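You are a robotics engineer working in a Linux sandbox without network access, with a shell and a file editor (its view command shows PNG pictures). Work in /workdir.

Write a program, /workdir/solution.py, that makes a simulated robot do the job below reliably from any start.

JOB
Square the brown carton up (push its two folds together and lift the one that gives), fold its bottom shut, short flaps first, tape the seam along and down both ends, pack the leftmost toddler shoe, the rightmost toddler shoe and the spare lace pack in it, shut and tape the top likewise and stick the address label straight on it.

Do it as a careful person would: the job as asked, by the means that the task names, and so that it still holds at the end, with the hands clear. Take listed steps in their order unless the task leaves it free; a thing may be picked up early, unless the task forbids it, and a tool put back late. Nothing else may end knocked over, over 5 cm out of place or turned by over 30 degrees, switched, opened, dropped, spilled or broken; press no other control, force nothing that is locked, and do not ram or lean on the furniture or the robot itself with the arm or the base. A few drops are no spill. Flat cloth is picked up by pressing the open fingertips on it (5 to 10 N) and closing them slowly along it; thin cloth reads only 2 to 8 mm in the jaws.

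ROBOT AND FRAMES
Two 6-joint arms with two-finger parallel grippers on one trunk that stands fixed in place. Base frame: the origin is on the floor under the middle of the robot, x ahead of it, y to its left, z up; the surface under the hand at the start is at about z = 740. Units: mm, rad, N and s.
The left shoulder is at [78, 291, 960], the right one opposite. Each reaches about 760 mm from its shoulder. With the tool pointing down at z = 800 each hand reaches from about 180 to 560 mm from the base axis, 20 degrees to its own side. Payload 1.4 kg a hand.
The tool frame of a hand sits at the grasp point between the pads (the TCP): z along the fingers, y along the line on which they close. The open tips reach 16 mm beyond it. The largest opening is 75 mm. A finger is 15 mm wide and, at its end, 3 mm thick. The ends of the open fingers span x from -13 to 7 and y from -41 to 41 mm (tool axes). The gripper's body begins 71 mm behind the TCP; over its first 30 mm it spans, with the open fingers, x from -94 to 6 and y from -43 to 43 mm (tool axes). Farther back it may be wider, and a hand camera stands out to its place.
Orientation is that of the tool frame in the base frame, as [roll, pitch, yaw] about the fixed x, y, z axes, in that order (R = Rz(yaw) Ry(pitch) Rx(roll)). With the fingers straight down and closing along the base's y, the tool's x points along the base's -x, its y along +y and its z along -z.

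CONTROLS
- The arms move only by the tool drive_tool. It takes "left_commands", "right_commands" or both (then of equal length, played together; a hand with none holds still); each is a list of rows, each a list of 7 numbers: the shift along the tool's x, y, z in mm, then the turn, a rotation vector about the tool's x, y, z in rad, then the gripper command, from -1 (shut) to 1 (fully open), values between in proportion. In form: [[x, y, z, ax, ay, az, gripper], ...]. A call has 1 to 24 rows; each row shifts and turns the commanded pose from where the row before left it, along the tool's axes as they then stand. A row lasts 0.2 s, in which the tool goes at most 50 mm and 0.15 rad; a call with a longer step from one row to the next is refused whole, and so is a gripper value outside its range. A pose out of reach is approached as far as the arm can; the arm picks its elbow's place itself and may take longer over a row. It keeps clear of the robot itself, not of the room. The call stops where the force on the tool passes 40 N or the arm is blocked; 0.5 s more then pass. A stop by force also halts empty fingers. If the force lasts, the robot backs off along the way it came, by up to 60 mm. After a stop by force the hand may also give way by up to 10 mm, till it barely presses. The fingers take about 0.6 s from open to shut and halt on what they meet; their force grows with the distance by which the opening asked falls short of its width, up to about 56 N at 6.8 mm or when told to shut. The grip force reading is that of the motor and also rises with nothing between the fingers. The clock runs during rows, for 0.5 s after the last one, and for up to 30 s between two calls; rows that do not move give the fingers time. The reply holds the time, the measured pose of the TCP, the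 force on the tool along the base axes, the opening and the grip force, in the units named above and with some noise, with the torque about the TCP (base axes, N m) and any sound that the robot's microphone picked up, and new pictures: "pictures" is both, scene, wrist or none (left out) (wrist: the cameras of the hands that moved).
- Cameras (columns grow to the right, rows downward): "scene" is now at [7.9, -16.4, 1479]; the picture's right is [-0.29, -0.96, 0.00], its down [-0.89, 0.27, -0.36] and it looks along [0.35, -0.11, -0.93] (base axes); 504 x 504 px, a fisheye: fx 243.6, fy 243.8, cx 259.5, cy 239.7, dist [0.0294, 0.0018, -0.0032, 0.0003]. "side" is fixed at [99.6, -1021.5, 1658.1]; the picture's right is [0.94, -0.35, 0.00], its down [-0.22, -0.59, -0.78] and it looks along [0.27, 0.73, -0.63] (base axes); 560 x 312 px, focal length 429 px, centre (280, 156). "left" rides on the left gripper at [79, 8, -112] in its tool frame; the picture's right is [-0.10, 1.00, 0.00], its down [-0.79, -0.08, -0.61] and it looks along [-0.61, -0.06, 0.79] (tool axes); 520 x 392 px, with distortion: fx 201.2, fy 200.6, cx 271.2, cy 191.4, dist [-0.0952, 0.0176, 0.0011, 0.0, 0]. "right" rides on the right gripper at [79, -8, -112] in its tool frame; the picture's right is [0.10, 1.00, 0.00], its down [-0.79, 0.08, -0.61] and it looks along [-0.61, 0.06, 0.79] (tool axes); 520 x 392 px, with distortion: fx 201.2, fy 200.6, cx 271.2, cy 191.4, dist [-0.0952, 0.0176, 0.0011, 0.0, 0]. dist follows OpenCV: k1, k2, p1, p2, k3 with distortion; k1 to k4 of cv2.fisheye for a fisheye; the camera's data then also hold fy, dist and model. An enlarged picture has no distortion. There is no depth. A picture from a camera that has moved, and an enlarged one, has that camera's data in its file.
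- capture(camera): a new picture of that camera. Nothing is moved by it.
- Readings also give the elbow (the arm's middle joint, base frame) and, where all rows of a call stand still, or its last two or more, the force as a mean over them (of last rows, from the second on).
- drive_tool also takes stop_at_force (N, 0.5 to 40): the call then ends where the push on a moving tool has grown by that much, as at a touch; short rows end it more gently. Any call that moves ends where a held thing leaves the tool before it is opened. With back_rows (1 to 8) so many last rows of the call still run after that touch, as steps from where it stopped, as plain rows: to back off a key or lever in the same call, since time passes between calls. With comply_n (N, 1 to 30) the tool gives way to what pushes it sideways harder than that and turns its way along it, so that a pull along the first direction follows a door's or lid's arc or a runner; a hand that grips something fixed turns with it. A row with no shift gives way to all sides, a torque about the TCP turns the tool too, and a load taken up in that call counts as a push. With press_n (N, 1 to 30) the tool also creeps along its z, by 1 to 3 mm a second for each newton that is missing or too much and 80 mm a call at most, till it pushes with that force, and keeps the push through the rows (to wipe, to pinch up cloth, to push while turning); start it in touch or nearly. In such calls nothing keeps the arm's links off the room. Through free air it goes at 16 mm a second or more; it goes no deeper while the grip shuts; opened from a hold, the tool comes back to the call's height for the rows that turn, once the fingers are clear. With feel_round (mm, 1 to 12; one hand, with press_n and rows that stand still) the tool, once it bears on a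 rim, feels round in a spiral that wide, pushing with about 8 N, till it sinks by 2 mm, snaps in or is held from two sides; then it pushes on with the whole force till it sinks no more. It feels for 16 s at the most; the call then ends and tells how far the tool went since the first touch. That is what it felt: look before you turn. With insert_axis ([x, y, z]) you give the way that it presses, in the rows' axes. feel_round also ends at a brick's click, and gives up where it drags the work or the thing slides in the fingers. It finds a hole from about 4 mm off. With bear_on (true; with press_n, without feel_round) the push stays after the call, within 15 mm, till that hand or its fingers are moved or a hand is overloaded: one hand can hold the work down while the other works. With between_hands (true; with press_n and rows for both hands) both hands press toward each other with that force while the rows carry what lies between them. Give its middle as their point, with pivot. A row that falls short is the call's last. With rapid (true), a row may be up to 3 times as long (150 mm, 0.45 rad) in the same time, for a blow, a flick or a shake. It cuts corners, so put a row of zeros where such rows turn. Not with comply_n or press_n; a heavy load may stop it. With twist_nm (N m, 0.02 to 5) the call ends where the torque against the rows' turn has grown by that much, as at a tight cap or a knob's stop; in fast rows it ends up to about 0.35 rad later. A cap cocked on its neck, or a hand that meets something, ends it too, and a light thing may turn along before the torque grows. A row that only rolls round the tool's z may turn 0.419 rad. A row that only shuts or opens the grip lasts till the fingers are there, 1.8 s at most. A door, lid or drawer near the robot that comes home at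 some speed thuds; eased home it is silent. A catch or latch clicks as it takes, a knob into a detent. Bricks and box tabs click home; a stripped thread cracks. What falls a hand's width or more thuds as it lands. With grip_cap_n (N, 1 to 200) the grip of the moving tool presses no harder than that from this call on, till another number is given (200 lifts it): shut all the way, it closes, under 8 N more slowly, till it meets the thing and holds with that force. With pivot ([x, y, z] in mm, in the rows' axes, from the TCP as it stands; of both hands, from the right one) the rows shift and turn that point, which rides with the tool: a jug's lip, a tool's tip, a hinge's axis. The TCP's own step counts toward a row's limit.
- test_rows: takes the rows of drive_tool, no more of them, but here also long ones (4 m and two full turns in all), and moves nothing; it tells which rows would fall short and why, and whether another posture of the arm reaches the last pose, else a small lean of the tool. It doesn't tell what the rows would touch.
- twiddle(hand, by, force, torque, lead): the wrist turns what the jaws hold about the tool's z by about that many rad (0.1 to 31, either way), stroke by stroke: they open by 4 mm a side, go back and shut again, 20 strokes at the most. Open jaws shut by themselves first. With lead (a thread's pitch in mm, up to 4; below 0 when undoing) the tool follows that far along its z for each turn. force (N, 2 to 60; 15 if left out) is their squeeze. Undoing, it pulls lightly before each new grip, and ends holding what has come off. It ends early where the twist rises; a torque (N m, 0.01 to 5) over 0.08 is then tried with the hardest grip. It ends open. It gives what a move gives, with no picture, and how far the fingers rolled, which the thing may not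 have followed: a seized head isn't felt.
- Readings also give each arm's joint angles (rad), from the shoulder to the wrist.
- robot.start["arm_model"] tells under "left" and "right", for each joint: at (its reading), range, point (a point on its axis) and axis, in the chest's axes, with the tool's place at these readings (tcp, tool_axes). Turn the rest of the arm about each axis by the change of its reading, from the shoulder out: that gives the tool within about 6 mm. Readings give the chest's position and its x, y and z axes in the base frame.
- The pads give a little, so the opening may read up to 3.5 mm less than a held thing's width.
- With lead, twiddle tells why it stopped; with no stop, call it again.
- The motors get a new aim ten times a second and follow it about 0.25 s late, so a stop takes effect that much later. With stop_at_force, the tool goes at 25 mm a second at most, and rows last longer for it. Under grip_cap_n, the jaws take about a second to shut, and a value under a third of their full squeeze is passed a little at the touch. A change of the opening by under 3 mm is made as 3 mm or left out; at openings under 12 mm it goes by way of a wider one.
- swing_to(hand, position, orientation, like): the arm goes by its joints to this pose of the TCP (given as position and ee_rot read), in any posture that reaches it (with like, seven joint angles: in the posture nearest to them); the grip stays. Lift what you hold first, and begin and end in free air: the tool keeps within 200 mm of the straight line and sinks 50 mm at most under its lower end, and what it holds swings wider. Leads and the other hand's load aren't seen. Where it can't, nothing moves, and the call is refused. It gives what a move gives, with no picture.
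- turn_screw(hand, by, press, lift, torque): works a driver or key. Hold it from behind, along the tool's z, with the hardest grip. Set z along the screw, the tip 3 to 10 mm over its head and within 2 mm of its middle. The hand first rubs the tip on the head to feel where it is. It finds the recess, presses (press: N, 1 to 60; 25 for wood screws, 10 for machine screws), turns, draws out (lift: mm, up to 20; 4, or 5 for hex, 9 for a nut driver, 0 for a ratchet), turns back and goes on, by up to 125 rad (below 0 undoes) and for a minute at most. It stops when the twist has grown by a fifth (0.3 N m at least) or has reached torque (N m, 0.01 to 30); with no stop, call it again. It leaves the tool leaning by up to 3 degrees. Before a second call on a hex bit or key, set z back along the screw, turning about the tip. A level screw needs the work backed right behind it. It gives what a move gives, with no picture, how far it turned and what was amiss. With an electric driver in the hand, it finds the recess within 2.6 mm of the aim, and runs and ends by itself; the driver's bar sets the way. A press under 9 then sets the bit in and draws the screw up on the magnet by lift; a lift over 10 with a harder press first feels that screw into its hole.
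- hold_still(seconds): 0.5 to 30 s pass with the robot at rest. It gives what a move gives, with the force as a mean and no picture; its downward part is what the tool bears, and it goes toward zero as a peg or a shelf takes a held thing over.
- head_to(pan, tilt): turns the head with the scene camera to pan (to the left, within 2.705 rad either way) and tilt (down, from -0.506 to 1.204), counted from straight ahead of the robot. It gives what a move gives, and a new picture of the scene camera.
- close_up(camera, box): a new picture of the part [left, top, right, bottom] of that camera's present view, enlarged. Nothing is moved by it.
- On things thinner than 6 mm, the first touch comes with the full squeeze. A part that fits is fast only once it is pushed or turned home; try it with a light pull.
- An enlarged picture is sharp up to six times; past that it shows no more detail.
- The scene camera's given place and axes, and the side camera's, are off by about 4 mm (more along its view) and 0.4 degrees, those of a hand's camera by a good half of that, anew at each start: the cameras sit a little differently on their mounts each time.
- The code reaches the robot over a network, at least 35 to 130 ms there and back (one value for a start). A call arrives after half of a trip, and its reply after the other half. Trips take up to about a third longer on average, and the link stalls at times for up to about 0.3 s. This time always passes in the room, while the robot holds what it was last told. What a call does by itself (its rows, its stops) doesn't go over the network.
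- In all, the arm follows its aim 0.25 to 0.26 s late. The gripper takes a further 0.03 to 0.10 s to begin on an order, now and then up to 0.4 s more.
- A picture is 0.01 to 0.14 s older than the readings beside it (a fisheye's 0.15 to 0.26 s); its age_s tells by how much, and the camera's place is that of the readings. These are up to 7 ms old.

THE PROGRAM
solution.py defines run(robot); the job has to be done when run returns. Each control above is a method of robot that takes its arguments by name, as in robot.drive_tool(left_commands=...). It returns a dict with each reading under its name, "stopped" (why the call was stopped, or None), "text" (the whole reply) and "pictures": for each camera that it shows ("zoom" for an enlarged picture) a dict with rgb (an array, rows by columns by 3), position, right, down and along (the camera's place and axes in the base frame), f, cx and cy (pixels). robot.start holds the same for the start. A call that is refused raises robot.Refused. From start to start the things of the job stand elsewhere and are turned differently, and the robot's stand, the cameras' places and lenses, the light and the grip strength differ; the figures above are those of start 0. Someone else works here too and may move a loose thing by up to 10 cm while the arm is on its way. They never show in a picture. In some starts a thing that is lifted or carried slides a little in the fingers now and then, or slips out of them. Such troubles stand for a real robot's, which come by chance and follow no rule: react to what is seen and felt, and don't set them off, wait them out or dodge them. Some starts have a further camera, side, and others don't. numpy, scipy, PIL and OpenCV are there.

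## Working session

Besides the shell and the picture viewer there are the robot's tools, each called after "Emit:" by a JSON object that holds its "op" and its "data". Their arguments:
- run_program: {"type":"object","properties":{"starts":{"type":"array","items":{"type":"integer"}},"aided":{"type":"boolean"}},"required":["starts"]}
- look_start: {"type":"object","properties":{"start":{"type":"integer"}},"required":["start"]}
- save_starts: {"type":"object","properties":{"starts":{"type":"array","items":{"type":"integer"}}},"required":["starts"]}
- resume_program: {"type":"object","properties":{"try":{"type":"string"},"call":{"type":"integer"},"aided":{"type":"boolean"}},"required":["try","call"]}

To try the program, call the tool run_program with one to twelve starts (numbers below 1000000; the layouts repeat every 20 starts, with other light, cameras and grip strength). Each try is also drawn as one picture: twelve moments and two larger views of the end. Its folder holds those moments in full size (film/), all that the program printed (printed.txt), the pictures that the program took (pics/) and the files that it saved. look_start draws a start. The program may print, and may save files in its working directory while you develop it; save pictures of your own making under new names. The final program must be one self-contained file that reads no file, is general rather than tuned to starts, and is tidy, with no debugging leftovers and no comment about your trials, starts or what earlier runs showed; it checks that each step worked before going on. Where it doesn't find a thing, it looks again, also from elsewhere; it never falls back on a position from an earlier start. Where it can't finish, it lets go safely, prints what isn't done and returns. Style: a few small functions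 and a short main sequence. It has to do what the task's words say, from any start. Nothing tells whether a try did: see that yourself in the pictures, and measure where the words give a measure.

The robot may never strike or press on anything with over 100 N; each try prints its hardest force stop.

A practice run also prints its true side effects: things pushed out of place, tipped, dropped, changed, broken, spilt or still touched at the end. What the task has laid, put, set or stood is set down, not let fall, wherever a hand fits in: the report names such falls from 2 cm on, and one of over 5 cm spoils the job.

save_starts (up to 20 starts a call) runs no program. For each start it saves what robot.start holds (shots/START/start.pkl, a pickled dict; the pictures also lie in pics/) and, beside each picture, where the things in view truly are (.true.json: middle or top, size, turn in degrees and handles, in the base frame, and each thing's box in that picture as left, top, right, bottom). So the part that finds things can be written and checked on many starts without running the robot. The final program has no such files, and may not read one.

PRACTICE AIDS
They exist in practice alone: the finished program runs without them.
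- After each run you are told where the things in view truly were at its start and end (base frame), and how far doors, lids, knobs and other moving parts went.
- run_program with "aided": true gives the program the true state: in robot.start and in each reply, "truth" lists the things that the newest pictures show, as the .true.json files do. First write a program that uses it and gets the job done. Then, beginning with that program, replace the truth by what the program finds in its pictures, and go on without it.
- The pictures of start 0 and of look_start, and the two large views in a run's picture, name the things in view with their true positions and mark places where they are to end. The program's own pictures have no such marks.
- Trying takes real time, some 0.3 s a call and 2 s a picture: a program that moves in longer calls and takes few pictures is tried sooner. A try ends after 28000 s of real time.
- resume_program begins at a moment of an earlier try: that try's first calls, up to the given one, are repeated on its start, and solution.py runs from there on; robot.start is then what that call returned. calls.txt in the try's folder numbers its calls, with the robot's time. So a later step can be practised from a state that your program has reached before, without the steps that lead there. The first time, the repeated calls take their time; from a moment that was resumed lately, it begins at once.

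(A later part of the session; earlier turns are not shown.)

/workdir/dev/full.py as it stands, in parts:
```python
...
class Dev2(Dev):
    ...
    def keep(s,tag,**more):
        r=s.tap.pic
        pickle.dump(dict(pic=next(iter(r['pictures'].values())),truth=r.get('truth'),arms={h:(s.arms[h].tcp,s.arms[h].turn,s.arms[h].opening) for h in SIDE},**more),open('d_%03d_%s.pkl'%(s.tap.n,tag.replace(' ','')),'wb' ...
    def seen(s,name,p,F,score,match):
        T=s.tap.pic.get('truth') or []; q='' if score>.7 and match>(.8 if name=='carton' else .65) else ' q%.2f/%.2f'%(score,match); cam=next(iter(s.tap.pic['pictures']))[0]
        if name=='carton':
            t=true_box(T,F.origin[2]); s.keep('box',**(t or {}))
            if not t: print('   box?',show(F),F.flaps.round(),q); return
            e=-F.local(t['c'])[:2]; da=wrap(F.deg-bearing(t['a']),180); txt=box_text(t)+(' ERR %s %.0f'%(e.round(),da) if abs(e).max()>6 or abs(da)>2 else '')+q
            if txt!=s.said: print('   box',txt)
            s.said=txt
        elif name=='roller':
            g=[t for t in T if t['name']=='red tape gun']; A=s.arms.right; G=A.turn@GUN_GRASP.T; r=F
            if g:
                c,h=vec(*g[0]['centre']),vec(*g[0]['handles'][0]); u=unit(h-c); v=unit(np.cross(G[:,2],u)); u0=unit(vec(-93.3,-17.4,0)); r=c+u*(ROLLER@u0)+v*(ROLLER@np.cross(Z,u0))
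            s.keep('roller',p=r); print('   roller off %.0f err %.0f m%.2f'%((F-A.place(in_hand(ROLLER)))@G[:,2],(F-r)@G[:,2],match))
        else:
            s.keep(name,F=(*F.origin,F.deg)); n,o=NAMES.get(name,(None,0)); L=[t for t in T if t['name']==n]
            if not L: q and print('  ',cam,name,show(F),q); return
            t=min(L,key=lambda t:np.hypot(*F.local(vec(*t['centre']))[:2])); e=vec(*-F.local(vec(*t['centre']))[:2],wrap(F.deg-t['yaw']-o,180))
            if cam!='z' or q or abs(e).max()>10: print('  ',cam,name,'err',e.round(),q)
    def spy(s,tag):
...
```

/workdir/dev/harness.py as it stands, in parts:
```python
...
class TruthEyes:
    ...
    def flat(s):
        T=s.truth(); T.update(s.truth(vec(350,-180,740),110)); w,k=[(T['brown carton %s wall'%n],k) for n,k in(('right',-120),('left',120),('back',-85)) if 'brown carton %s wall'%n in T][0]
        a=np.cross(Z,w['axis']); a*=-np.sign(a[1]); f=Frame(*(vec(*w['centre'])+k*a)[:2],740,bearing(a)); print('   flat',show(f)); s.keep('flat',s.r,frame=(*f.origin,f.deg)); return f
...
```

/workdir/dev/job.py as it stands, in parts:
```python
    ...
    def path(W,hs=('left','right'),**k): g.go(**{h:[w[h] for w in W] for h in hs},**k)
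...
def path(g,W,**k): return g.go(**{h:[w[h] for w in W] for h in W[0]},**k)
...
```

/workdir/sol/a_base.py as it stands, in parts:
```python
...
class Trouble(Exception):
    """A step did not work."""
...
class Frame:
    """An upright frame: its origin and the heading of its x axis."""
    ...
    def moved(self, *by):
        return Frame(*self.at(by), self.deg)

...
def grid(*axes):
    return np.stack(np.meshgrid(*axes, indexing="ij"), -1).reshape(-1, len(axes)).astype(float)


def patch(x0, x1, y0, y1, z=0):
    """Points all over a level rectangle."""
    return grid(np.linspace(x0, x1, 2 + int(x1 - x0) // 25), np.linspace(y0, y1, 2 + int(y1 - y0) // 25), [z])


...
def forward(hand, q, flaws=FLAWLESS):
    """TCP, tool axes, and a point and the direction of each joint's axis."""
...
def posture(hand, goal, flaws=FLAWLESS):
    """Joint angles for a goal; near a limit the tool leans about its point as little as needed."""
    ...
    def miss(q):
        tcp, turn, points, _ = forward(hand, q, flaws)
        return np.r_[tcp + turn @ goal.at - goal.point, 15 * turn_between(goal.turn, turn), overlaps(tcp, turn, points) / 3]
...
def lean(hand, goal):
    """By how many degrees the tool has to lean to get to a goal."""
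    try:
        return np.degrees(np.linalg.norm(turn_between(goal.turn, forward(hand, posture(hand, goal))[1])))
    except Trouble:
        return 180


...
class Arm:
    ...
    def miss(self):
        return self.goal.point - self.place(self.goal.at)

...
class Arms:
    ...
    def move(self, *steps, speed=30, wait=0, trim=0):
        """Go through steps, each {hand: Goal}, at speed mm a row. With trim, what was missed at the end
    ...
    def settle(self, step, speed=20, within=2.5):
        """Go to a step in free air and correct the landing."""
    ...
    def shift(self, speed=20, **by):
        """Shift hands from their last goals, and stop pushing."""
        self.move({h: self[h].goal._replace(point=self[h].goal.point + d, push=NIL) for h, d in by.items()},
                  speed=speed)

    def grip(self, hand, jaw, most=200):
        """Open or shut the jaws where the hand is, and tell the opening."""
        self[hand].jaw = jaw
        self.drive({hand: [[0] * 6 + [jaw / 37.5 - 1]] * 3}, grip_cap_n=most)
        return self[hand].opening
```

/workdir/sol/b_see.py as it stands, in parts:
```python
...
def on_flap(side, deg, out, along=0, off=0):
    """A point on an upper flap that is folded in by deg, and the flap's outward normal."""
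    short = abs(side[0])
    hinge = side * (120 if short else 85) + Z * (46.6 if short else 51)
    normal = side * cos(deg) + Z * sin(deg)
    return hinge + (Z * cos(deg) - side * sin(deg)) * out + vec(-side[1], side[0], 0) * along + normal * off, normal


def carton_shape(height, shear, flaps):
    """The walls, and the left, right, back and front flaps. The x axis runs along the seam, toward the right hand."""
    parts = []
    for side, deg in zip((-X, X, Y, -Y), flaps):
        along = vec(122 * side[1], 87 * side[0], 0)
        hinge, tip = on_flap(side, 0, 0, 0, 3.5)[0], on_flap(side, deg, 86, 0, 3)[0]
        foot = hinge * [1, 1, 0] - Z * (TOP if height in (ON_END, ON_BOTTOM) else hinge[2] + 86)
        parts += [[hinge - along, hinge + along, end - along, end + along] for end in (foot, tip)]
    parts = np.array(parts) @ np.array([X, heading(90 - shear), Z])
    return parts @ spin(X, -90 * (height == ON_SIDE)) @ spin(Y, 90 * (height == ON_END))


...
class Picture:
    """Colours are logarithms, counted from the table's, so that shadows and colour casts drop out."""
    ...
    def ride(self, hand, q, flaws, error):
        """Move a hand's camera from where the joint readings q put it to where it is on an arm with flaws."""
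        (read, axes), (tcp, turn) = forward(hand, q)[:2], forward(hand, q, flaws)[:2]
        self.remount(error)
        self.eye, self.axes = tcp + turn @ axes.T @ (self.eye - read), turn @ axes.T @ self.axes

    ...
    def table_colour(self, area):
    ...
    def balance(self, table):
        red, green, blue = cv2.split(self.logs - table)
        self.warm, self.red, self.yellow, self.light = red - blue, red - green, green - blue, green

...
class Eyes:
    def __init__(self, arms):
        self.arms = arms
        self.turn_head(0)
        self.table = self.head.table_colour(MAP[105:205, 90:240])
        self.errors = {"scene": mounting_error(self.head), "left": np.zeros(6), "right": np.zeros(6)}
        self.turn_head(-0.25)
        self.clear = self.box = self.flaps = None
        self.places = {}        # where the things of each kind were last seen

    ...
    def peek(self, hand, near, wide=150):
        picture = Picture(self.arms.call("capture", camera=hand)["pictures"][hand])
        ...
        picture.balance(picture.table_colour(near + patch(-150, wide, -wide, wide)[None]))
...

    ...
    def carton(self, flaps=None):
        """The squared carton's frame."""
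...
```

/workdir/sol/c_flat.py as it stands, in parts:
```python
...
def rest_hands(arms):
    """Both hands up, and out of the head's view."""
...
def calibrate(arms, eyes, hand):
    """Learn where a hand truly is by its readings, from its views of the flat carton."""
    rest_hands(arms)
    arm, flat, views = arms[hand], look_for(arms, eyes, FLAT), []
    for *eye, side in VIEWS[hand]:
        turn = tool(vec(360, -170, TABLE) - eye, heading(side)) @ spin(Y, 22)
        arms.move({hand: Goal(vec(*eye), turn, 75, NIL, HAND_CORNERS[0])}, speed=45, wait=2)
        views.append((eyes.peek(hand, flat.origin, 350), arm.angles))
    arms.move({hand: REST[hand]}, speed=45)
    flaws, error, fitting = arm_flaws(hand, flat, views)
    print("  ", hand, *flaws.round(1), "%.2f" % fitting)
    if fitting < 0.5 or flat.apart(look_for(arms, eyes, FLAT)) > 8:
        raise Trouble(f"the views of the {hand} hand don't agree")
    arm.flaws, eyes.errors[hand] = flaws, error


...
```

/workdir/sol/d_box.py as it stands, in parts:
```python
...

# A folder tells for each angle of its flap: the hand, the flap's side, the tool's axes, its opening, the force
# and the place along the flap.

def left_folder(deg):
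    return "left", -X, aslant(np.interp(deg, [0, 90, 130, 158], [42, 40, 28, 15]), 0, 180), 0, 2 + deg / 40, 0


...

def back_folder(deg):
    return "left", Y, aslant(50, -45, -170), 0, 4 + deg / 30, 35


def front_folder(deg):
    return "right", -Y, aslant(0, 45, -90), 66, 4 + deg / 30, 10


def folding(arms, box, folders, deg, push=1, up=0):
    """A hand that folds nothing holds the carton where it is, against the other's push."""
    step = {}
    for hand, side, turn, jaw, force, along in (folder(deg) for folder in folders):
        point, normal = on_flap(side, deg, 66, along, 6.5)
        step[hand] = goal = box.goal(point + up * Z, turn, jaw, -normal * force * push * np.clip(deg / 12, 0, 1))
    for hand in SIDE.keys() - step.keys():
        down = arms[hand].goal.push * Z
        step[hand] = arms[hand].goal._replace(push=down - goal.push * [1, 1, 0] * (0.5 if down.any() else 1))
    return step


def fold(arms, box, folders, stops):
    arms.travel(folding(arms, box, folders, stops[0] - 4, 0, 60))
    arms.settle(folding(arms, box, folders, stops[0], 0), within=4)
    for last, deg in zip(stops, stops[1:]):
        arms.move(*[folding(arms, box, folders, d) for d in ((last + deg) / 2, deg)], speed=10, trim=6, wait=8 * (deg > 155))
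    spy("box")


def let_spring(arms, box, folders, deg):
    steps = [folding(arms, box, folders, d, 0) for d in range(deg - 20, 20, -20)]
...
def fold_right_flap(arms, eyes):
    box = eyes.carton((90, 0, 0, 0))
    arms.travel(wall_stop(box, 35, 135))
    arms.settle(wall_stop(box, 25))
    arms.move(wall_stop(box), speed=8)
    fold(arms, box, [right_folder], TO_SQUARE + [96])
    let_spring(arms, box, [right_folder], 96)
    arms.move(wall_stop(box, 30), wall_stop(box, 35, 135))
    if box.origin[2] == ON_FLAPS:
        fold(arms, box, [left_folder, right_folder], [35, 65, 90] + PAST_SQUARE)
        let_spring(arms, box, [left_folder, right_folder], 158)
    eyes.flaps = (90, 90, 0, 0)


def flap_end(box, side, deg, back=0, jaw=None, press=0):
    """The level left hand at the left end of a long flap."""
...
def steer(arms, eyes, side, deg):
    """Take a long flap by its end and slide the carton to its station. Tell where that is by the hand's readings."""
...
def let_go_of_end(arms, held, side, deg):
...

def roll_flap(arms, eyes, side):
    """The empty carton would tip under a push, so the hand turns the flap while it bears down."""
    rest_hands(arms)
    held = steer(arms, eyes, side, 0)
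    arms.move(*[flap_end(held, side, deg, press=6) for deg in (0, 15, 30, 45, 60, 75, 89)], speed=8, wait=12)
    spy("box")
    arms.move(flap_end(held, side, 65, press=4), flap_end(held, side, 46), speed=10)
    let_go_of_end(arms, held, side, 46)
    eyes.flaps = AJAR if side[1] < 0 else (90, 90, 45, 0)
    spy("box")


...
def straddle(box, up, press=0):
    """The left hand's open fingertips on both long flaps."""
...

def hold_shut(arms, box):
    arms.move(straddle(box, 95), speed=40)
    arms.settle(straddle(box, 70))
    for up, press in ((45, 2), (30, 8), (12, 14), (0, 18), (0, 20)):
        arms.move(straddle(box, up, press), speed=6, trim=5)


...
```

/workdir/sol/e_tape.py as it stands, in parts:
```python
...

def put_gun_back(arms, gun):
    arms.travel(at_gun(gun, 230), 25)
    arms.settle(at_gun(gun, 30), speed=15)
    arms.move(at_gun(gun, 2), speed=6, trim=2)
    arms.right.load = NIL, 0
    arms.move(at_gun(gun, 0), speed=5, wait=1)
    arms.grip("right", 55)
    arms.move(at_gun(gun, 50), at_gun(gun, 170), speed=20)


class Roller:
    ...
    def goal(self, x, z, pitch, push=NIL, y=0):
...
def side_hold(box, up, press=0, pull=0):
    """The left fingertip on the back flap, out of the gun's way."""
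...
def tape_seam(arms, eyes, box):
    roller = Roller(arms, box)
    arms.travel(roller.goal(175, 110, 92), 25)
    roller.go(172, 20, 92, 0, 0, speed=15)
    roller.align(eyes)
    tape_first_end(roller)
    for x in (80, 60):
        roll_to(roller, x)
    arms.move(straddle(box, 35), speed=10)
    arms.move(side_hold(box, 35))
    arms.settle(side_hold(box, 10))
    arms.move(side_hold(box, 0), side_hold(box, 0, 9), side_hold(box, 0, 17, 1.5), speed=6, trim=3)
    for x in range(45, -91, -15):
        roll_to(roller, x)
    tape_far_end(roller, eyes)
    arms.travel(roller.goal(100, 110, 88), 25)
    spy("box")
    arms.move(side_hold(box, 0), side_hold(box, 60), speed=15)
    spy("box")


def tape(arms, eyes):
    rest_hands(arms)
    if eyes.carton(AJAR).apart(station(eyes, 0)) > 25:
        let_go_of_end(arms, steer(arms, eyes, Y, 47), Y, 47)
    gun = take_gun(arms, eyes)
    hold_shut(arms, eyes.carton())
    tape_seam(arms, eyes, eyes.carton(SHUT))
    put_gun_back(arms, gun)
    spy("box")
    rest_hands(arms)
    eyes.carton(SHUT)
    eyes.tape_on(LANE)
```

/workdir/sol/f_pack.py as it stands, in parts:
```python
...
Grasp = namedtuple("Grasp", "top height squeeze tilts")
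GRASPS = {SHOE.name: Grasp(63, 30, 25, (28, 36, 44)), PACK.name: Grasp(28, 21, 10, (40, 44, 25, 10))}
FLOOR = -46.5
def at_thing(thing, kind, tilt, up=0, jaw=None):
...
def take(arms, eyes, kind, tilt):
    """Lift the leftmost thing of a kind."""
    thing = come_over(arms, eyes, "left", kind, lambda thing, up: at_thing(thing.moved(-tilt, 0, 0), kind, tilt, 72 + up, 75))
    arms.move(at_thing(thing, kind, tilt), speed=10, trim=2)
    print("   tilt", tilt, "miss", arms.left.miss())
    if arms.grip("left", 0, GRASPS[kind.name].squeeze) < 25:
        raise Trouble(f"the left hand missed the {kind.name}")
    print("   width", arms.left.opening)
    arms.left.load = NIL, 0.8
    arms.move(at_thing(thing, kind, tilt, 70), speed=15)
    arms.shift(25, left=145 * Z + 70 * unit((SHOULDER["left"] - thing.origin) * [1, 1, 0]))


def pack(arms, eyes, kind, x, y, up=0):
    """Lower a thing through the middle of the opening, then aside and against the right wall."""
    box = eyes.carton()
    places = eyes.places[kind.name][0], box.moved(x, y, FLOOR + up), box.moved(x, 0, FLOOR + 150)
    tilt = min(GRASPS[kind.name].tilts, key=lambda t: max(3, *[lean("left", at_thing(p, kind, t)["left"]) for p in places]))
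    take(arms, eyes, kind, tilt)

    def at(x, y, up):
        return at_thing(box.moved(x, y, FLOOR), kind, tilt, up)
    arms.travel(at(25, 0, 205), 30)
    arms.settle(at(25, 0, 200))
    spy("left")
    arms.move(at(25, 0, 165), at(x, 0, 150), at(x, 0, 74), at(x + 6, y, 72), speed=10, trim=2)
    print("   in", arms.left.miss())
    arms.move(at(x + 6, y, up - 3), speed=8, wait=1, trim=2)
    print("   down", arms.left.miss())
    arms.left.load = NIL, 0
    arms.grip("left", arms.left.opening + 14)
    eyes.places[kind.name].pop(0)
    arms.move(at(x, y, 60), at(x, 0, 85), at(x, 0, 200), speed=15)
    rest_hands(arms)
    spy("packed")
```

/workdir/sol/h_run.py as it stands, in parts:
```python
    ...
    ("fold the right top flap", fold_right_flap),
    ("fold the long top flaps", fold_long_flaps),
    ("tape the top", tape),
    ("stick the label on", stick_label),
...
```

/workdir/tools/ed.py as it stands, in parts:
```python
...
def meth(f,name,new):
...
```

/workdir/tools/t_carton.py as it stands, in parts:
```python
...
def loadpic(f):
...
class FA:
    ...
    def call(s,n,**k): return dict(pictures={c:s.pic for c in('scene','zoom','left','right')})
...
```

```bash
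cd /workdir; grep -H -E "^   (left|right) |span|ERR" runs/093_*/printed.txt | grep -v "864," | cut -c10-16,29-; ls runs/093_start44 | grep -E "d_2[0-3]"; ls runs/093_start22 | grep -E "d_3[2-8]"; python3 tools/dv.py 4 0.6 '093_start44/d_2[1-3]*' '093_start22/d_32[6-9]*' '093_start22/d_3[6-7]*'
```

```text
start22:   left 0.4 -0.0 0.3 2.3 1.5 2.1 2.9 -3.4 0.5 0.8 -1.3 0.94
start22:   right -0.6 0.1 1.2 3.7 -0.2 -3.4 9.8 -3.1 -10.2 1.2 -2.1 0.88
start22:   span 16.5 -24.28341275022484
start23:   left 0.9 0.6 0.2 -0.9 2.9 0.3 -1.0 -10.8 9.6 1.4 -1.3 0.94
start23:   right 0.9 0.8 -0.2 -0.3 1.3 3.5 -1.2 -12.8 -11.9 1.3 -1.9 0.94
start23:   span 16.5 -1.8358924960458012
start23:   span 18.5 -22.364257660879332
start41:   left 0.1 1.1 -0.2 1.7 0.5 -1.4 1.8 -1.5 -3.1 0.3 -1.8 0.97
start41:   right 0.2 0.9 0.9 1.0 -0.8 -2.3 2.2 -5.0 -14.5 0.7 -3.0 0.94
start41:   span 16.5 -23.312123271088808
start41:   box (431,-185,876,-47) th88 bb-8 lb22 ERR [7. 2.] 1 q1.00/0.80
start44:   left 0.1 0.7 -0.2 -4.7 0.8 6.8 -25.9 3.5 0.6 0.8 -2.0 0.92
start44:   right -0.1 0.4 0.4 -4.1 0.0 0.6 -24.6 -5.9 -6.2 0.8 -1.9 0.94
start44:   span 16.5 -23.879315022075616
start44:   box (435,-186,876,-51) th90  ERR [2. 5.] 4
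d_201_box.pkl
d_205_spy.pkl
d_209_spy.pkl
d_211_box.pkl
d_214_tapegun.pkl
d_219_box.pkl
d_229_box.pkl
d_233_roller.pkl
d_323_box.pkl
d_324_box.pkl
d_327_shoe.pkl
d_336_left.pkl
d_342_spy.pkl
d_343_box.pkl
d_346_shoe.pkl
d_355_left.pkl
d_361_spy.pkl
d_362_box.pkl
d_365_lacepack.pkl
d_374_left.pkl
d_380_spy.pkl
d_381_box.pkl
d_389_box.pkl
```

View /workdir/v/a.png

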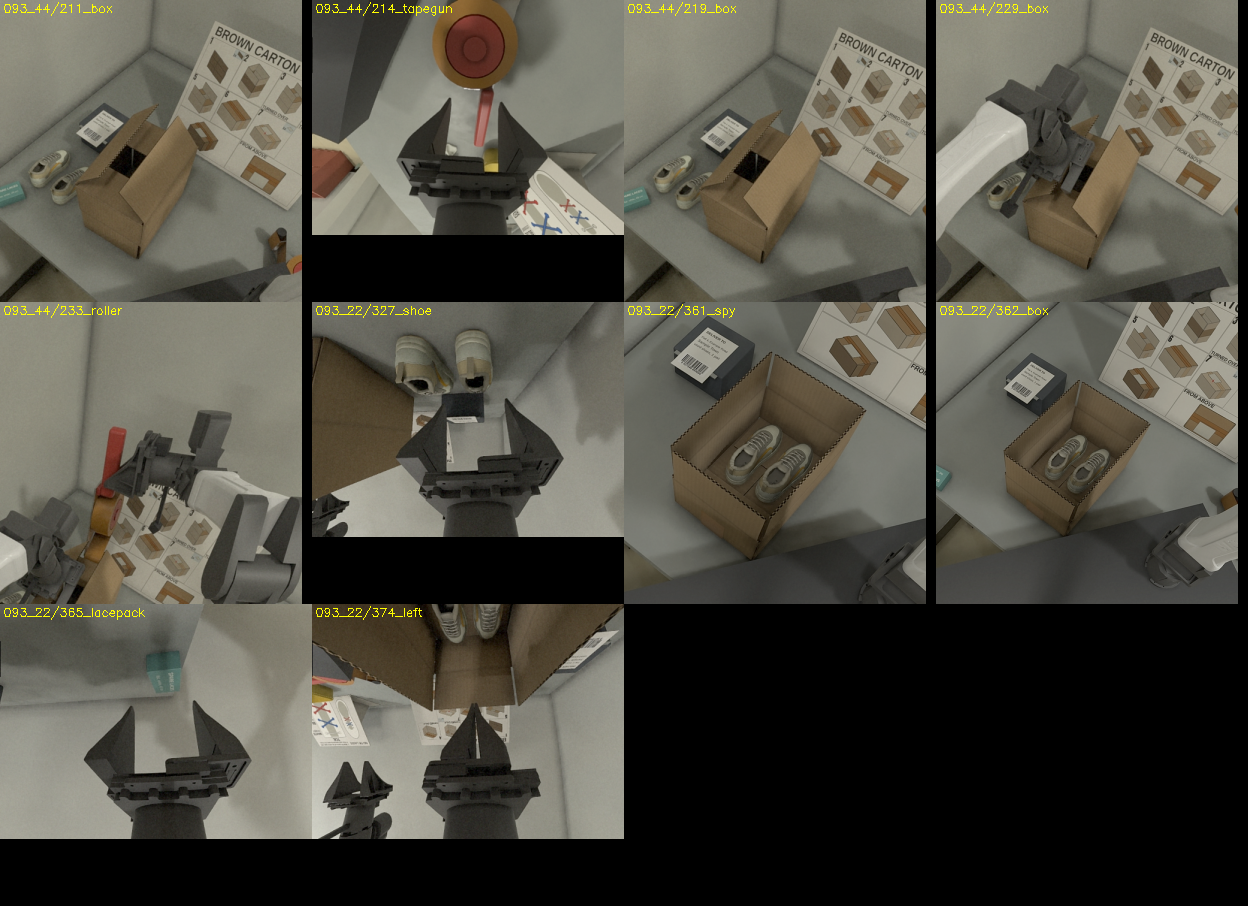

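```bash
cd /workdir; sed -n 363,373p runs/093_start22/calls.txt | cut -c1-420; cat > /tmp/t.py <<'E'
import sys; sys.path[:0]=['/workdir/dev','/workdir/tools']
from harness import *
th=Frame(412,104,740,46)
for t in (40,44,25,10,0):
    g=at_thing(th,PACK,t)['left']; q=posture('left',g); tcp,R=forward('left',q)[:2]; print(t,lean('left',g),q,(tcp+R@vec(0,38,16))[2]-740,(tcp+R@vec(0,-38,16))[2]-740)
E
python3 /tmp/t.py; ls runs/093_start22/film
```

```text
363 700.7 s drive_tool
364 703.2 s drive_tool
365 703.3 s capture
366 706.0 s drive_tool
367 712.1 s drive_tool
368 714.2 s drive_tool
369 716.3 s drive_tool
370 719.7 s drive_tool
371 720.5 s drive_tool
372 721.4 s drive_tool
373 722.2 s drive_tool
40 1.7359997922579747e-14 [0.7 0.7 1.8 0.5 2.3 1.5] 8.74328891009634 8.74328891009634
44 1.9805819794939724e-14 [0.7 0.7 1.8 0.5 2.3 1.5] 9.490563194581682 9.490563194581682
25 1.3040519077286672e-14 [0.6 0.7 1.8 0.6 2.  1.4] 6.499075407413557 6.499075407413557
10 6.551602059414521e-15 [0.5 0.7 1.7 0.7 1.7 1.3] 5.2430759518047125 5.2430759518047125
0 0.0 [0.4 0.8 1.6 0.7 1.6 1.2] 5.0 5.0
00_0s.png
01_29s.png
02_56s.png
03_93s.png
04_141s.png
05_188s.png
06_264s.png
07_331s.png
08_459s.png
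09_635s.png
10_706s.png
11_820s.png
```

View /workdir/runs/093_start22/film/10_706s.png

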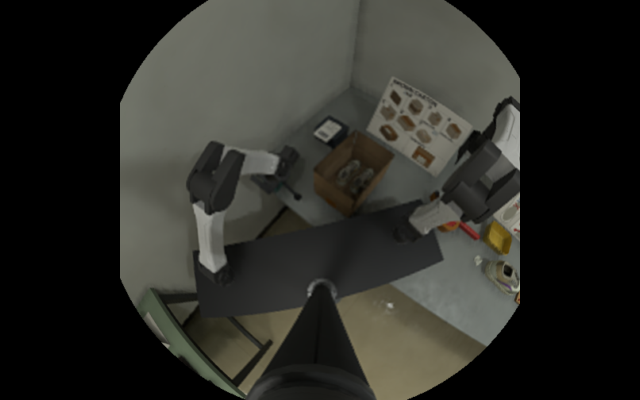

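```bash
cd /workdir; sed -n 346,352p runs/093_start23/calls.txt; sed -n 351,356p runs/093_start41/calls.txt; sed -n 327,331p runs/093_start22/calls.txt
```

```text
346 649.0 s drive_tool
347 649.1 s capture
348 651.9 s drive_tool
349 655.1 s drive_tool
350 656.9 s drive_tool
351 658.9 s drive_tool
352 662.5 s drive_tool
351 695.4 s drive_tool
352 695.5 s capture
353 698.1 s drive_tool
354 701.3 s drive_tool
355 703.2 s drive_tool
356 705.4 s drive_tool
327 626.0 s capture
328 628.6 s drive_tool
329 631.3 s drive_tool
330 633.1 s drive_tool
331 635.1 s drive_tool
```

```bash
cd /workdir; grep -l "bear right" runs/*/printed.txt | head; grep -h -A3 "bear right" runs/0[5-8]*/printed.txt | head -40
```

```text
runs/082_start28/printed.txt
runs/084_start23/printed.txt
runs/084_start26/printed.txt
runs/093_start41/printed.txt
   bear right 13 [11.  -0.3  1.4]
    > (443,-201,873,-55) th88 bb90 bt18 ft-13 lb102 rb90
   box (438,-198,876,-55) th88 lb96 rb90
== 5fold_long_flaps: call 171 t311
--
   bear right 3 [10.5  9.   1.2]
    > (467,-130,876,-57) th88 bb51 bt4 fb90 ft-5 lb93 rb90
    > (446,-142,876,-57) th88 bb51 fb48 lb93 rb89
== 6fold_long_flap: call 149 t270
--
   bear right 8 [ 2.  -3.1  0.4]
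    > (409,-206,875,-47) th88 bb52 fb90 ft14 lb96 rb91
    > (416,-204,876,-46) th89 bb52 fb49 lb96 rb88
== 6fold_long_flap: call 162 t284
```

```bash
cd /workdir; python3 tools/dv.py 4 0.65 '093_start23/d_36[1-9]*' '093_start23/d_3[7-9]*' '093_start23/d_4*' '093_start41/d_42*'; sed -n 362,386p runs/093_start23/calls.txt | tr '\n' ';' | sed 's/drive_tool//g'
```

```text
362 678.7 s close_up;363 682.3 s ;364 683.3 s ;365 685.1 s ;366 686.7 s ;367 689.5 s ;368 689.6 s close_up;369 693.3 s ;370 694.7 s ;371 695.5 s ;372 697.1 s ;373 698.5 s ;374 699.9 s ;375 701.3 s ;376 702.7 s ;377 704.1 s ;378 705.9 s ;379 707.7 s ;380 709.3 s ;381 712.1 s ;382 712.2 s close_up;383 717.2 s ;384 718.8 s ;385 720.6 s ;386 720.7 s close_up;
```

View /workdir/v/a.png

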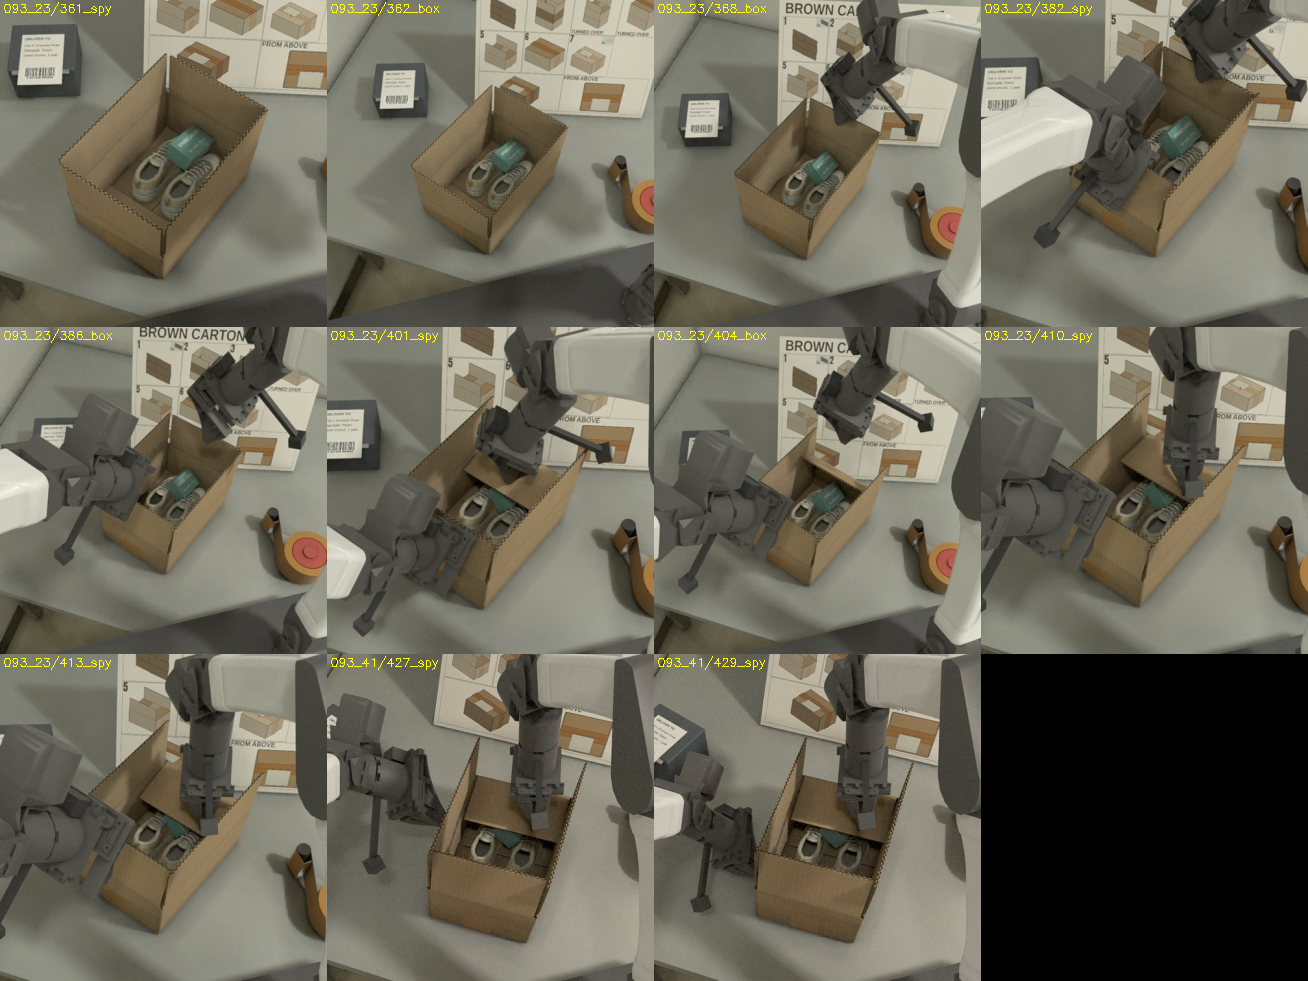

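```bash
cd /workdir; cat > /tmp/t.py <<'E'
import sys; sys.path[:0]=['/workdir/dev','/workdir/tools']
from t_carton import *
for run in ('093_start22','093_start41'):
  for f in sorted(glob.glob('/workdir/runs/%s/pics/*_left.png'%run))[1::2]:
    d=loadpic(f); p=Picture(d); t=p.table_colour(vec(400,-50,740)+patch(-150,350,-350,350)[None]); g=p.logs[350:380,250:290].mean((0,1))
    print(f[-14:],t[1].round(),(t-t[1])[::2].round(),'| hand',g[1].round(),(g-g[1])[::2].round())
E
python3 /tmp/t.py
```

```text
s/015_left.png 430.0 [ 1. -9.] | hand 421.0 [ 1. -5.]
s/020_left.png 441.0 [ -0. -11.] | hand 324.0 [  3. -14.]
s/025_left.png 446.0 [  1. -12.] | hand 324.0 [  2. -15.]
s/030_left.png 430.0 [  0. -12.] | hand 322.0 [  3. -14.]
s/382_left.png 373.0 [ 21. -39.] | hand 300.0 [  5. -16.]
s/402_left.png 372.0 [ 20. -34.] | hand 295.0 [  5. -15.]
s/422_left.png 388.0 [ 18. -34.] | hand 305.0 [  5. -16.]
s/012_left.png 457.0 [-3. -7.] | hand 444.0 [-2. -4.]
s/017_left.png 474.0 [-4. -9.] | hand 347.0 [ -3. -12.]
s/022_left.png 466.0 [ -4. -10.] | hand 353.0 [ -3. -10.]
s/027_left.png 462.0 [ -4. -10.] | hand 325.0 [ -2. -13.]
s/369_left.png 457.0 [-4. -9.] | hand 313.0 [ -1. -14.]
s/389_left.png 486.0 [ -2. -19.] | hand 329.0 [ -1. -13.]
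s/407_left.png 423.0 [ 16. -33.] | hand 306.0 [ -1. -15.]
```

```bash
cd /workdir; ls shots | wc -l; cat > /tmp/t.py <<'E'
import sys; sys.path[:0]=['/workdir/dev','/workdir/tools']
from t_carton import *
for d in sorted(glob.glob('/workdir/shots/*'))[:20]+glob.glob('/workdir/runs/093_*'):
  o=[]
  for h in SIDE:
    f=sorted(glob.glob(d+'/pics/*_%s.png'%h))[0]
    p=Picture(loadpic(f)); t=p.table_colour(MAP[105:205, 90:240]); g=p.logs[350:380,250:290].mean((0,1))
    o+=[f[-13:-4],t[1].round(),(t-t[1]-g+g[1])[::2].round()]
  print(d[-5:],*o)
E
python3 /tmp/t.py
```

```text
20
ots/0 /000_left 454.0 [-3. -2.] 000_right 450.0 [-3. -1.]
ots/1 /000_left 460.0 [-2. -2.] 000_right 451.0 [-3. -2.]
ts/10 /000_left 449.0 [-4. -0.] 000_right 450.0 [-3. -0.]
ts/11 /000_left 435.0 [-3.  7.] 000_right 437.0 [-4.  3.]
ts/12 /000_left 448.0 [-4. -0.] 000_right 444.0 [-3. -1.]
ts/13 /000_left 455.0 [ 6. -5.] 000_right 463.0 [-3.  5.]
ts/14 /000_left 456.0 [-4.  3.] 000_right 446.0 [-2.  2.]
ts/15 /000_left 475.0 [-3. -1.] 000_right 457.0 [-4. -1.]
ts/16 /000_left 451.0 [-4. -0.] 000_right 428.0 [-2. -2.]
ts/17 /000_left 452.0 [-4.  4.] 000_right 450.0 [-4.  5.]
ts/18 /000_left 450.0 [-3. -1.] 000_right 467.0 [-3.  1.]
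ts/19 /000_left 439.0 [-3. -1.] 000_right 455.0 [-3. -1.]
ots/2 /000_left 468.0 [-3. -2.] 000_right 454.0 [-3. -2.]
ots/3 /000_left 450.0 [-6.  2.] 000_right 444.0 [-4. -1.]
ots/4 /000_left 451.0 [-3. -3.] 000_right 426.0 [-3. -4.]
ots/5 /000_left 434.0 [-4. -1.] 000_right 421.0 [-3. -2.]
ots/6 /000_left 449.0 [-3. -3.] 000_right 452.0 [-3. -2.]
ots/7 /000_left 441.0 [-3. -3.] 000_right 442.0 [-3. -2.]
ots/8 /000_left 446.0 [-3.  1.] 000_right 442.0 [-3. -3.]
ots/9 /000_left 446.0 [-4. -1.] 000_right 447.0 [-3. -0.]
art41 /000_left 479.0 [-2. -3.] 000_right 467.0 [-3. -3.]
art44 /000_left 449.0 [-3.  1.] 000_right 439.0 [-3. -2.]
art23 /000_left 441.0 [-1. -0.] 000_right 458.0 [-2. -0.]
art22 /000_left 446.0 [-2. -3.] 000_right 438.0 [-2. -3.]
```

```bash
cd /workdir; tools/e <<'E'
meth(B,'peek','''    def peek(self, hand, near):
        picture = Picture(self.arms.call("capture", camera=hand)["pictures"][hand])
        picture.ride(hand, self.arms[hand].angles, self.arms[hand].flaws, self.errors[hand])
        self.tables[hand].append(picture.table_colour(near * [1, 1, 0] + patch(-150, 300, -300, 300, TABLE)[None]))
        picture.balance(np.median(self.tables[hand], axis=0))
        picture.hidden = picture.light < -90
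        return picture

    def carton_from(self, hand):
        """The carton's frame as a hand that is close to it sees it."""
        box, picture = self.box, self.peek(hand, self.box.origin)
        shape = carton_shape(box.origin[2], box.shear, box.flaps)
        by, match = picture.fit(like_carton, lambda *by: box.moved(*by).at(shape), NIL, vec(6, 6, 6), trust=25)
        seen("near", picture, by, 1, match)
        if match < 0.66 or np.linalg.norm(by) > 35:
            raise Trouble("the carton isn't where it was")
        return box.moved(*by)
''')
sub(B,'''        self.clear = self.box''','''        self.tables = {hand: [] for hand in SIDE}
        self.clear = self.box''')
sub(B,"parts += [[hinge - along, hinge + along, end - along, end + along] for end in (foot, tip)]","parts += [hinge + grid([-1, 0, 1], [0, 0.5, 1]) @ [along, end - hinge] for end in (foot, tip)]")
sub(C,"eyes.peek(hand, flat.origin, 350)","eyes.peek(hand, flat.origin)")
fn(D,'hold_shut','''def hold_shut(arms, eyes):
    box = eyes.carton()
    arms.move(straddle(box, 95), speed=40)
    arms.settle(straddle(box, 76))
    box = eyes.carton_from("left")
    arms.settle(straddle(box, 68))
    for up, press in ((45, 2), (30, 8), (12, 14), (0, 18), (0, 20)):
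        arms.move(straddle(box, up, press), speed=6, trim=5)
    if eyes.carton(SHUT).flaps[2:].min() < 75 or abs(arms.left.miss()[2]) > 15:
        raise Trouble("the long flaps aren't held shut")
''')
sub(T,'''    hold_shut(arms, eyes.carton())
    tape_seam(arms, eyes, eyes.carton(SHUT))''','''    hold_shut(arms, eyes)
    tape_seam(arms, eyes, eyes.box)''')
sub(T,'''    spy("box")
    arms.move(side_hold(box, 0), side_hold(box, 60), speed=15)
    spy("box")
''','''    arms.move(side_hold(box, 0), side_hold(box, 60), speed=15)
''')
sub(T,'''    put_gun_back(arms, gun)
    spy("box")
''','''    put_gun_back(arms, gun)
''')
fn(D,'back_folder',''); fn(D,'front_folder',''); fn(D,'fold_long_flaps','')
sub(D,'''# A folder tells for each angle of its flap: the hand, the flap's side, the tool's axes, its opening, the force
# and the place along the flap.''',"# A folder tells for each angle of a short flap: the hand, the flap's side, the tool's axes and the place along it.")
sub(D,", 0, 2 + deg / 40, ",", ")
fn(D,'folding','''def folding(arms, box, folders, deg, push=1, up=0):
    """A hand that folds nothing holds the carton where it is, against the other's push."""
    step = {}
    for hand, side, turn, along in (folder(deg) for folder in folders):
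        point, normal = on_flap(side, deg, 66, along, 6.5)
        step[hand] = box.goal(point + up * Z, turn, 0, -normal * push * np.interp(deg, [0, 12, 160], [0, 3.5, 6]))
        against = -(step[hand].push + push * arms[hand].trim) * [1, 1, 0]
    return {hand: step.get(hand) or arms[hand].goal._replace(push=against) for hand in SIDE}
''')
sub(D,'''wait=8 * (deg > 155))
    spy("box")''','''wait=8 * (deg > 155))
        if box.origin[2] == ON_BOTTOM: print("  ", deg, (arms.left.trim @ box.turn).round(1), (arms.right.trim @ box.turn).round(1), end=""); spy("box")
    if box.origin[2] != ON_BOTTOM: spy("box")''')
fn(D,'roll_flap','''def roll_flap(arms, eyes, side, keep=False):
    """The light carton would tip under a push, so the hand turns the flap while it bears down.
    With keep, the right flap is held down meanwhile: over the goods it can't be bent far enough to stay so."""
    rest_hands(arms)
    held = steer(arms, eyes, side, 0)
    if keep:
        fold(arms, eyes.box, [keeper], TO_SQUARE[3:] + [97])
    arms.move(*[flap_end(held, side, deg, press=6) for deg in (0, 15, 30, 45, 60, 75, 89)], speed=8, wait=12)
    spy("box")
    if keep:
        arms.shift(right=130 * Z)
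    arms.move(flap_end(held, side, 65, press=4), flap_end(held, side, 46), speed=10)
    let_go_of_end(arms, held, side, 46)
    eyes.flaps = AJAR if side[1] < 0 else (90, 90, 45, 0)
''')
sub(D,"    eyes.flaps = (90, 90, 0, 0)","    eyes.flaps = (90, 70, 0, 0)")
sub(H,'''    ("fold the long top flaps", fold_long_flaps),
''','''    ("fold the back top flap", roll_flap, Y, True),
    ("fold the front top flap", roll_flap, -Y),
''')
sub(P,"Grasp(28, 21, 10,","Grasp(28, 23, 16,")
sub(P,'''    if arms.grip("left", 0, GRASPS[kind.name].squeeze) < 25:
        raise Trouble(f"the left hand missed the {kind.name}")
    print("   width", arms.left.opening)
''','''    if not 35 < arms.grip("left", 0, GRASPS[kind.name].squeeze) < 58:
        raise Trouble(f"the left hand missed the {kind.name}")
''')
sub(P,'''    print("   tilt", tilt, "miss", arms.left.miss())
''','')
sub(P,'''    print("   in", arms.left.miss())
''','')
sub(P,'''    print("   down", arms.left.miss())
''','')
sub(P,'''    spy("left")
''','')
sub('dev/full.py',"        elif name=='roller':","        elif name=='near': s.keep('near'); print('   near',F.round(),'%.2f'%match)\n        elif name=='roller':")
E
cat tools/t_box.py; grep -n "def \|class " dev/mock.py
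```

```text
lint done
import sys; sys.path.insert(0,'/workdir/dev')
from mock import *
_p=S.posture; worst={}
def post(h,g,*a):
    q=_p(h,g,*a); worst[h]=max(worst.get(h,0),round(np.degrees(np.linalg.norm(turn_between(g.turn,forward(h,q)[1]))))); return q
S.posture=post
stiff(); S.print=lambda *a,**k:None; Arm.strain=lambda s:NIL; Arms.grip=lambda s,h,j,m=0:4
for k in map(int,sys.argv[2:]):
    m=Mock(); arms=Arms(m); e=TruthEyes(None); e.layout(k); e.carton=lambda f=0:e.box; e.tape_on=lambda *a:.3; rest_hands(arms); T=things(k); m.log=[]
    for i in map(int,sys.argv[1].split(',')):
        name,fn,*a=STEPS[i]; e.box=station(e,ON_BOTTOM if "top" in name else ON_END if "its bottom" in name else ON_FLAPS)
        try: worst.clear(); fn(arms,e,*a); report(m,T,'%d %s '%(k,show(e.box))+name+str({h[0]:v for h,v in worst.items() if v>4}),lim=15)
        except Trouble as x: print('   ',name,x)
5:class Refused(Exception): pass
6:class Mock:
8:    def __init__(s):
10:    def reply(s):
14:    def head_to(s,**k): return s.reply()
15:    def drive_tool(s,pictures=None,**k):
23:def balls(h,p,R,o):
26:def stiff():
29:def report(m,boxes=(),tag='',quiet=False):
31:    def low(k,v,n):
42:def gunballs(p,R):
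44:def wedge(Sp,p):
47:def report(m,boxes=(),tag='',gun=False,box=None,lim=20):
49:    def low(k,v,n):
```

```bash
cd /workdir; python3 tools/t_box.py 17,18 2 3 10
```

```text
2 (375,-255,794,-58) fold the back top flap{'l': 15} 
2 (375,-255,794,-58) fold the front top flap{'l': 12} plate -6@3
3 (430,-180,794,-48) fold the back top flap{'l': 13} 
3 (430,-180,794,-48) fold the front top flap{'l': 10} plate 7@2
10 (455,-105,794,-41) fold the back top flap{'l': 13, 'r': 6} 
10 (455,-105,794,-41) fold the front top flap{'l': 12, 'r': 5} plate 10@2
```

Emit:
{"op": "resume_program", "data": {"try": "093_start23", "call": 361, "aided": true}}

```text
start 23: the program ran to its end; ended at 793 s after 85 calls; force stops 0; side effects: none; picture: runs/094_start23/film.png
truly, at the start (base frame, mm): brown carton middle [405.0, -44.0, 742.0], turned -102.0 degrees; toddler shoe middle [570.0, 231.0, 771.0], turned -128.0 degrees; brown carton inside top [362.0, -34.0, 828.0], turned -102.0 degrees; toddler shoe middle [501.0, 129.0, 771.0], turned -113.0 degrees; spare lace pack middle [434.0, 261.0, 754.0], turned -31.0 degrees; address label middle [673.0, 30.0, 815.0], turned -102.0 degrees; red tape gun middle [242.0, -484.0, 769.0], turned 49.0 degrees; brown carton left bottom flap middle [325.0, 9.0, 749.0], turned to 0.0 degrees (shut 90.0, open 0.0); brown carton right wall middle [362.0, -244.0, 745.0], turned to 2.0 degrees (shut 90.0, open 0.0); brown carton right bottom flap middle [274.0, -225.0, 745.0], turned to -0.0 degrees (shut 90.0, open 0.0); brown carton left wall middle [413.0, -9.0, 749.0], turned to 2.0 degrees (shut 90.0, open 0.0); brown carton back wall middle [369.0, -210.0, 752.0], turned to 178.0 degrees (shut 90.0, open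 0.0); brown carton back bottom flap middle [278.0, -190.0, 752.0], turned to 0.0 degrees (shut 90.0, open 0.0); brown carton front bottom flap middle [313.0, -24.0, 742.0], turned to 0.0 degrees (shut 90.0, open 0.0); shoe wipe middle [165.0, -674.0, 747.0], its own corners [[159.0, -665.0, 749.0], [160.0, -677.0, 744.0], [172.0, -684.0, 746.0], [173.0, -676.0, 741.0]], 49% lying open; brown carton back top flap middle [461.0, -230.0, 752.0], turned to 0.0 degrees (shut 90.0, open 0.0)
truly, at the end (base frame, mm): brown carton middle [391.0, -246.0, 792.0], turned 147.0 degrees; toddler shoe middle [484.0, -162.0, 779.0], turned -121.0 degrees; brown carton inside top [438.0, -173.0, 748.0], turned 147.0 degrees; toddler shoe middle [452.0, -219.0, 779.0], turned -129.0 degrees; spare lace pack middle [503.0, -208.0, 788.0], turned -36.0 degrees; address label middle [673.0, 30.0, 815.0], turned -102.0 degrees; brown carton right top flap middle [342.0, -110.0, 881.0], turned to 13.2 degrees (shut 90.0, open 0.0); brown carton front top flap middle [391.0, -246.0, 886.0], turned to 0.4 degrees (shut 90.0, open 0.0); brown carton left top flap middle [507.0, -219.0, 862.0], turned to 57.4 degrees (shut 90.0, open 0.0); brown carton back top flap middle [481.0, -98.0, 886.0], turned to 1.3 degrees (shut 90.0, open 0.0); brown carton right wall middle [334.0, -105.0, 792.0], turned to 88.0 degrees (shut 90.0, open 0.0); brown carton back wall middle [481.0, -98.0, 792.0], turned to 92.0 degrees (shut 90.0, open 0.0); brown carton right bottom flap middle [371.0, -128.0, 745.0], turned to 89.7 degrees (shut 90.0, open 0.0); brown carton left wall middle [538.0, -238.0, 792.0], turned to 88.0 degrees (shut 90.0, open 0.0); brown carton back bottom flap middle [458.0,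 -134.0, 742.0], turned to 90.0 degrees (shut 90.0, open 0.0); brown carton front bottom flap middle [415.0, -210.0, 742.0], turned to 90.0 degrees (shut 90.0, open 0.0)
truly, parts that move: brown carton left bottom flap turns from 90 (shut) to 0 (open) degrees: 0 at the start, 0 to 163.6 on the way, 89.7 at the end; brown carton right wall turns from 90 (shut) to 0 (open) degrees: 2 at the start, 2 to 135 on the way, 88 at the end; brown carton right bottom flap turns from 90 (shut) to 0 (open) degrees: -0 at the start, -0.4 to 160.9 on the way, 89.7 at the end; brown carton left wall turns from 90 (shut) to 0 (open) degrees: 2 at the start, 2 to 135 on the way, 88 at the end; brown carton back wall turns from 90 (shut) to 0 (open) degrees: 178 at the start, 45 to 178 on the way, 92 at the end; brown carton back bottom flap turns from 90 (shut) to 0 (open) degrees: 0 at the start, -28.2 to 90.3 on the way, 90 at the end; brown carton front bottom flap turns from 90 (shut) to 0 (open) degrees: 0 at the start, 0 to 90.4 on the way, 90 at the end; brown carton back top flap turns from 90 (shut) to 0 (open) degrees: 0 at the start, -0.5 to 2 on the way, 1.3 at the end
3,-51) th88 lb90 rb90 rt10
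   55 [2.3 0.  2.6] [-1.2 -1.   2.2]    > (441,-186,794,-51) th88 lb90 rb90 rt8
   75 [ 5.8 -0.1  1.3] [-3.8 -1.3  3.2]    > (450,-194,794,-51) th88 lb90 lt5 rb90 rt11
   90 [ 5.8 -0.2 -1.6] [-4.9 -1.1  3.2]    > (450,-194,794,-52) th88 bb90 lb90 lt5 rb90 rt14
   108 [ 4.8 -0.2 -3.6] [-5.2 -0.9  2.9]    > (450,-195,794,-52) th88 bb90 lb90 lt6 rb90 rt18
   126 [ 3.9 -0.2 -4.6] [-5.4 -0.7  2.6]    > (450,-195,794,-52) th88 bb90 lb90 lt6 rb90 rt22
   144 [ 3.  -0.2 -5.2] [-5.5 -0.7  2.4]    > (450,-195,794,-52) th88 bb90 lb90 lt5 rb90 rt27
   158 [ 2.3 -0.2 -5.5] [-5.6 -0.5  2.1]    > (450,-195,795,-52) th88 bb90 lb90 lt5 rb90 rt30
== 15fold_left_flap: call 394 t722
   box (447,-195,792,-53) th88 fb90 lb90 rb90 rt13 q1.00/0.80
   0 [ 0.5  0.4 -0.4] [-1.  -0.3  0.8]    > (446,-194,792,-53) th88 bb90 fb90 lt4 rb90 rt13
   16 [ 0.4 -0.  -0.6] [-0.8 -0.   1.5]    > (444,-196,792,-54) th88 bb90 lb90 lt20 rb90 rt13
   35 [ 0.5  0.  -0.9] [-1.3  0.4  1.6]    > (444,-196,792,-54) th88 bb90 lb90 lt30 rb90 rt13
   55 [ 0.4  0.4 -0.9] [-1.2  0.5  1.1]    > (444,-196,792,-54) th88 bb90 lb90 lt51 rb90 rt13
   75 [ 0.1  0.7 -0.7] [-1.1  0.3  1.4]    > (444,-196,792,-54) th88 fb90 lb90 lt73 rb90 rt13
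   90 [-0.   0.7 -0.6] [-1.3  0.2  1.7]    > (444,-196,792,-54) th88 fb90 lb90 lt89 rb90 rt13
   96 [-0.1  0.6 -0.4] [-1.6  0.1  2.3]    > (444,-196,792,-54) th88 fb90 lb90 lt95 rb90 rt13
== 16fold_right_flap: call 416 t747
   box (444,-196,792,-54) th88 lt49
   box (453,-209,792,-56) th88 bb90 fb90 lb90 lt49 rb90 rt13
   box (436,-178,792,-46) th88 bb90 fb90 lb90 lt49 rb90 rt13 q1.00/0.80
   box (432,-176,792,-46) th88 bb90 fb90 lb90 lt49 rb90 rt13 q1.00/0.79
   55 [ 0.5 -0.5 -1. ] [1.1 0.1 3. ]    > (431,-176,792,-46) th88 bb90 fb90 lb90 lt65 rt13
   75 [ 0.9 -0.7 -1.4] [1.2 0.3 3.5]    > (431,-176,792,-46) th88 bb90 fb90 lb90 lt75 rt13
   90 [ 1.3 -0.8 -1.8] [0.7 0.5 2.6]    > (430,-175,792,-46) th88 bb90 fb90 lb90 lt83 rt13
   97 [ 1.8 -0.9 -2.1] [0.3 0.6 2.9]    > (430,-175,792,-46) th88 bb90 fb90 lb90 lt92 rt13
   ! 440 left hand out of reach, approached as far as the arm can: row 6 (row 6: the arm would meet the robot's body; short by 4.0 mm and 0.052 rad)
    > (429,-209,809,-38) th88 bb90 fb90 lb90 lt100 rt15
   ! 445 left hand out of reach, approached as far as the arm can: row 2 (row 2: joint 4 at its end (1 is at the shoulder); short by 15.0 mm and 0.017 rad)
TROUBLE an arm fell short
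    > (436,-172,792,-33) th88 bb90 fb90 lt57 rb90 rt13
```

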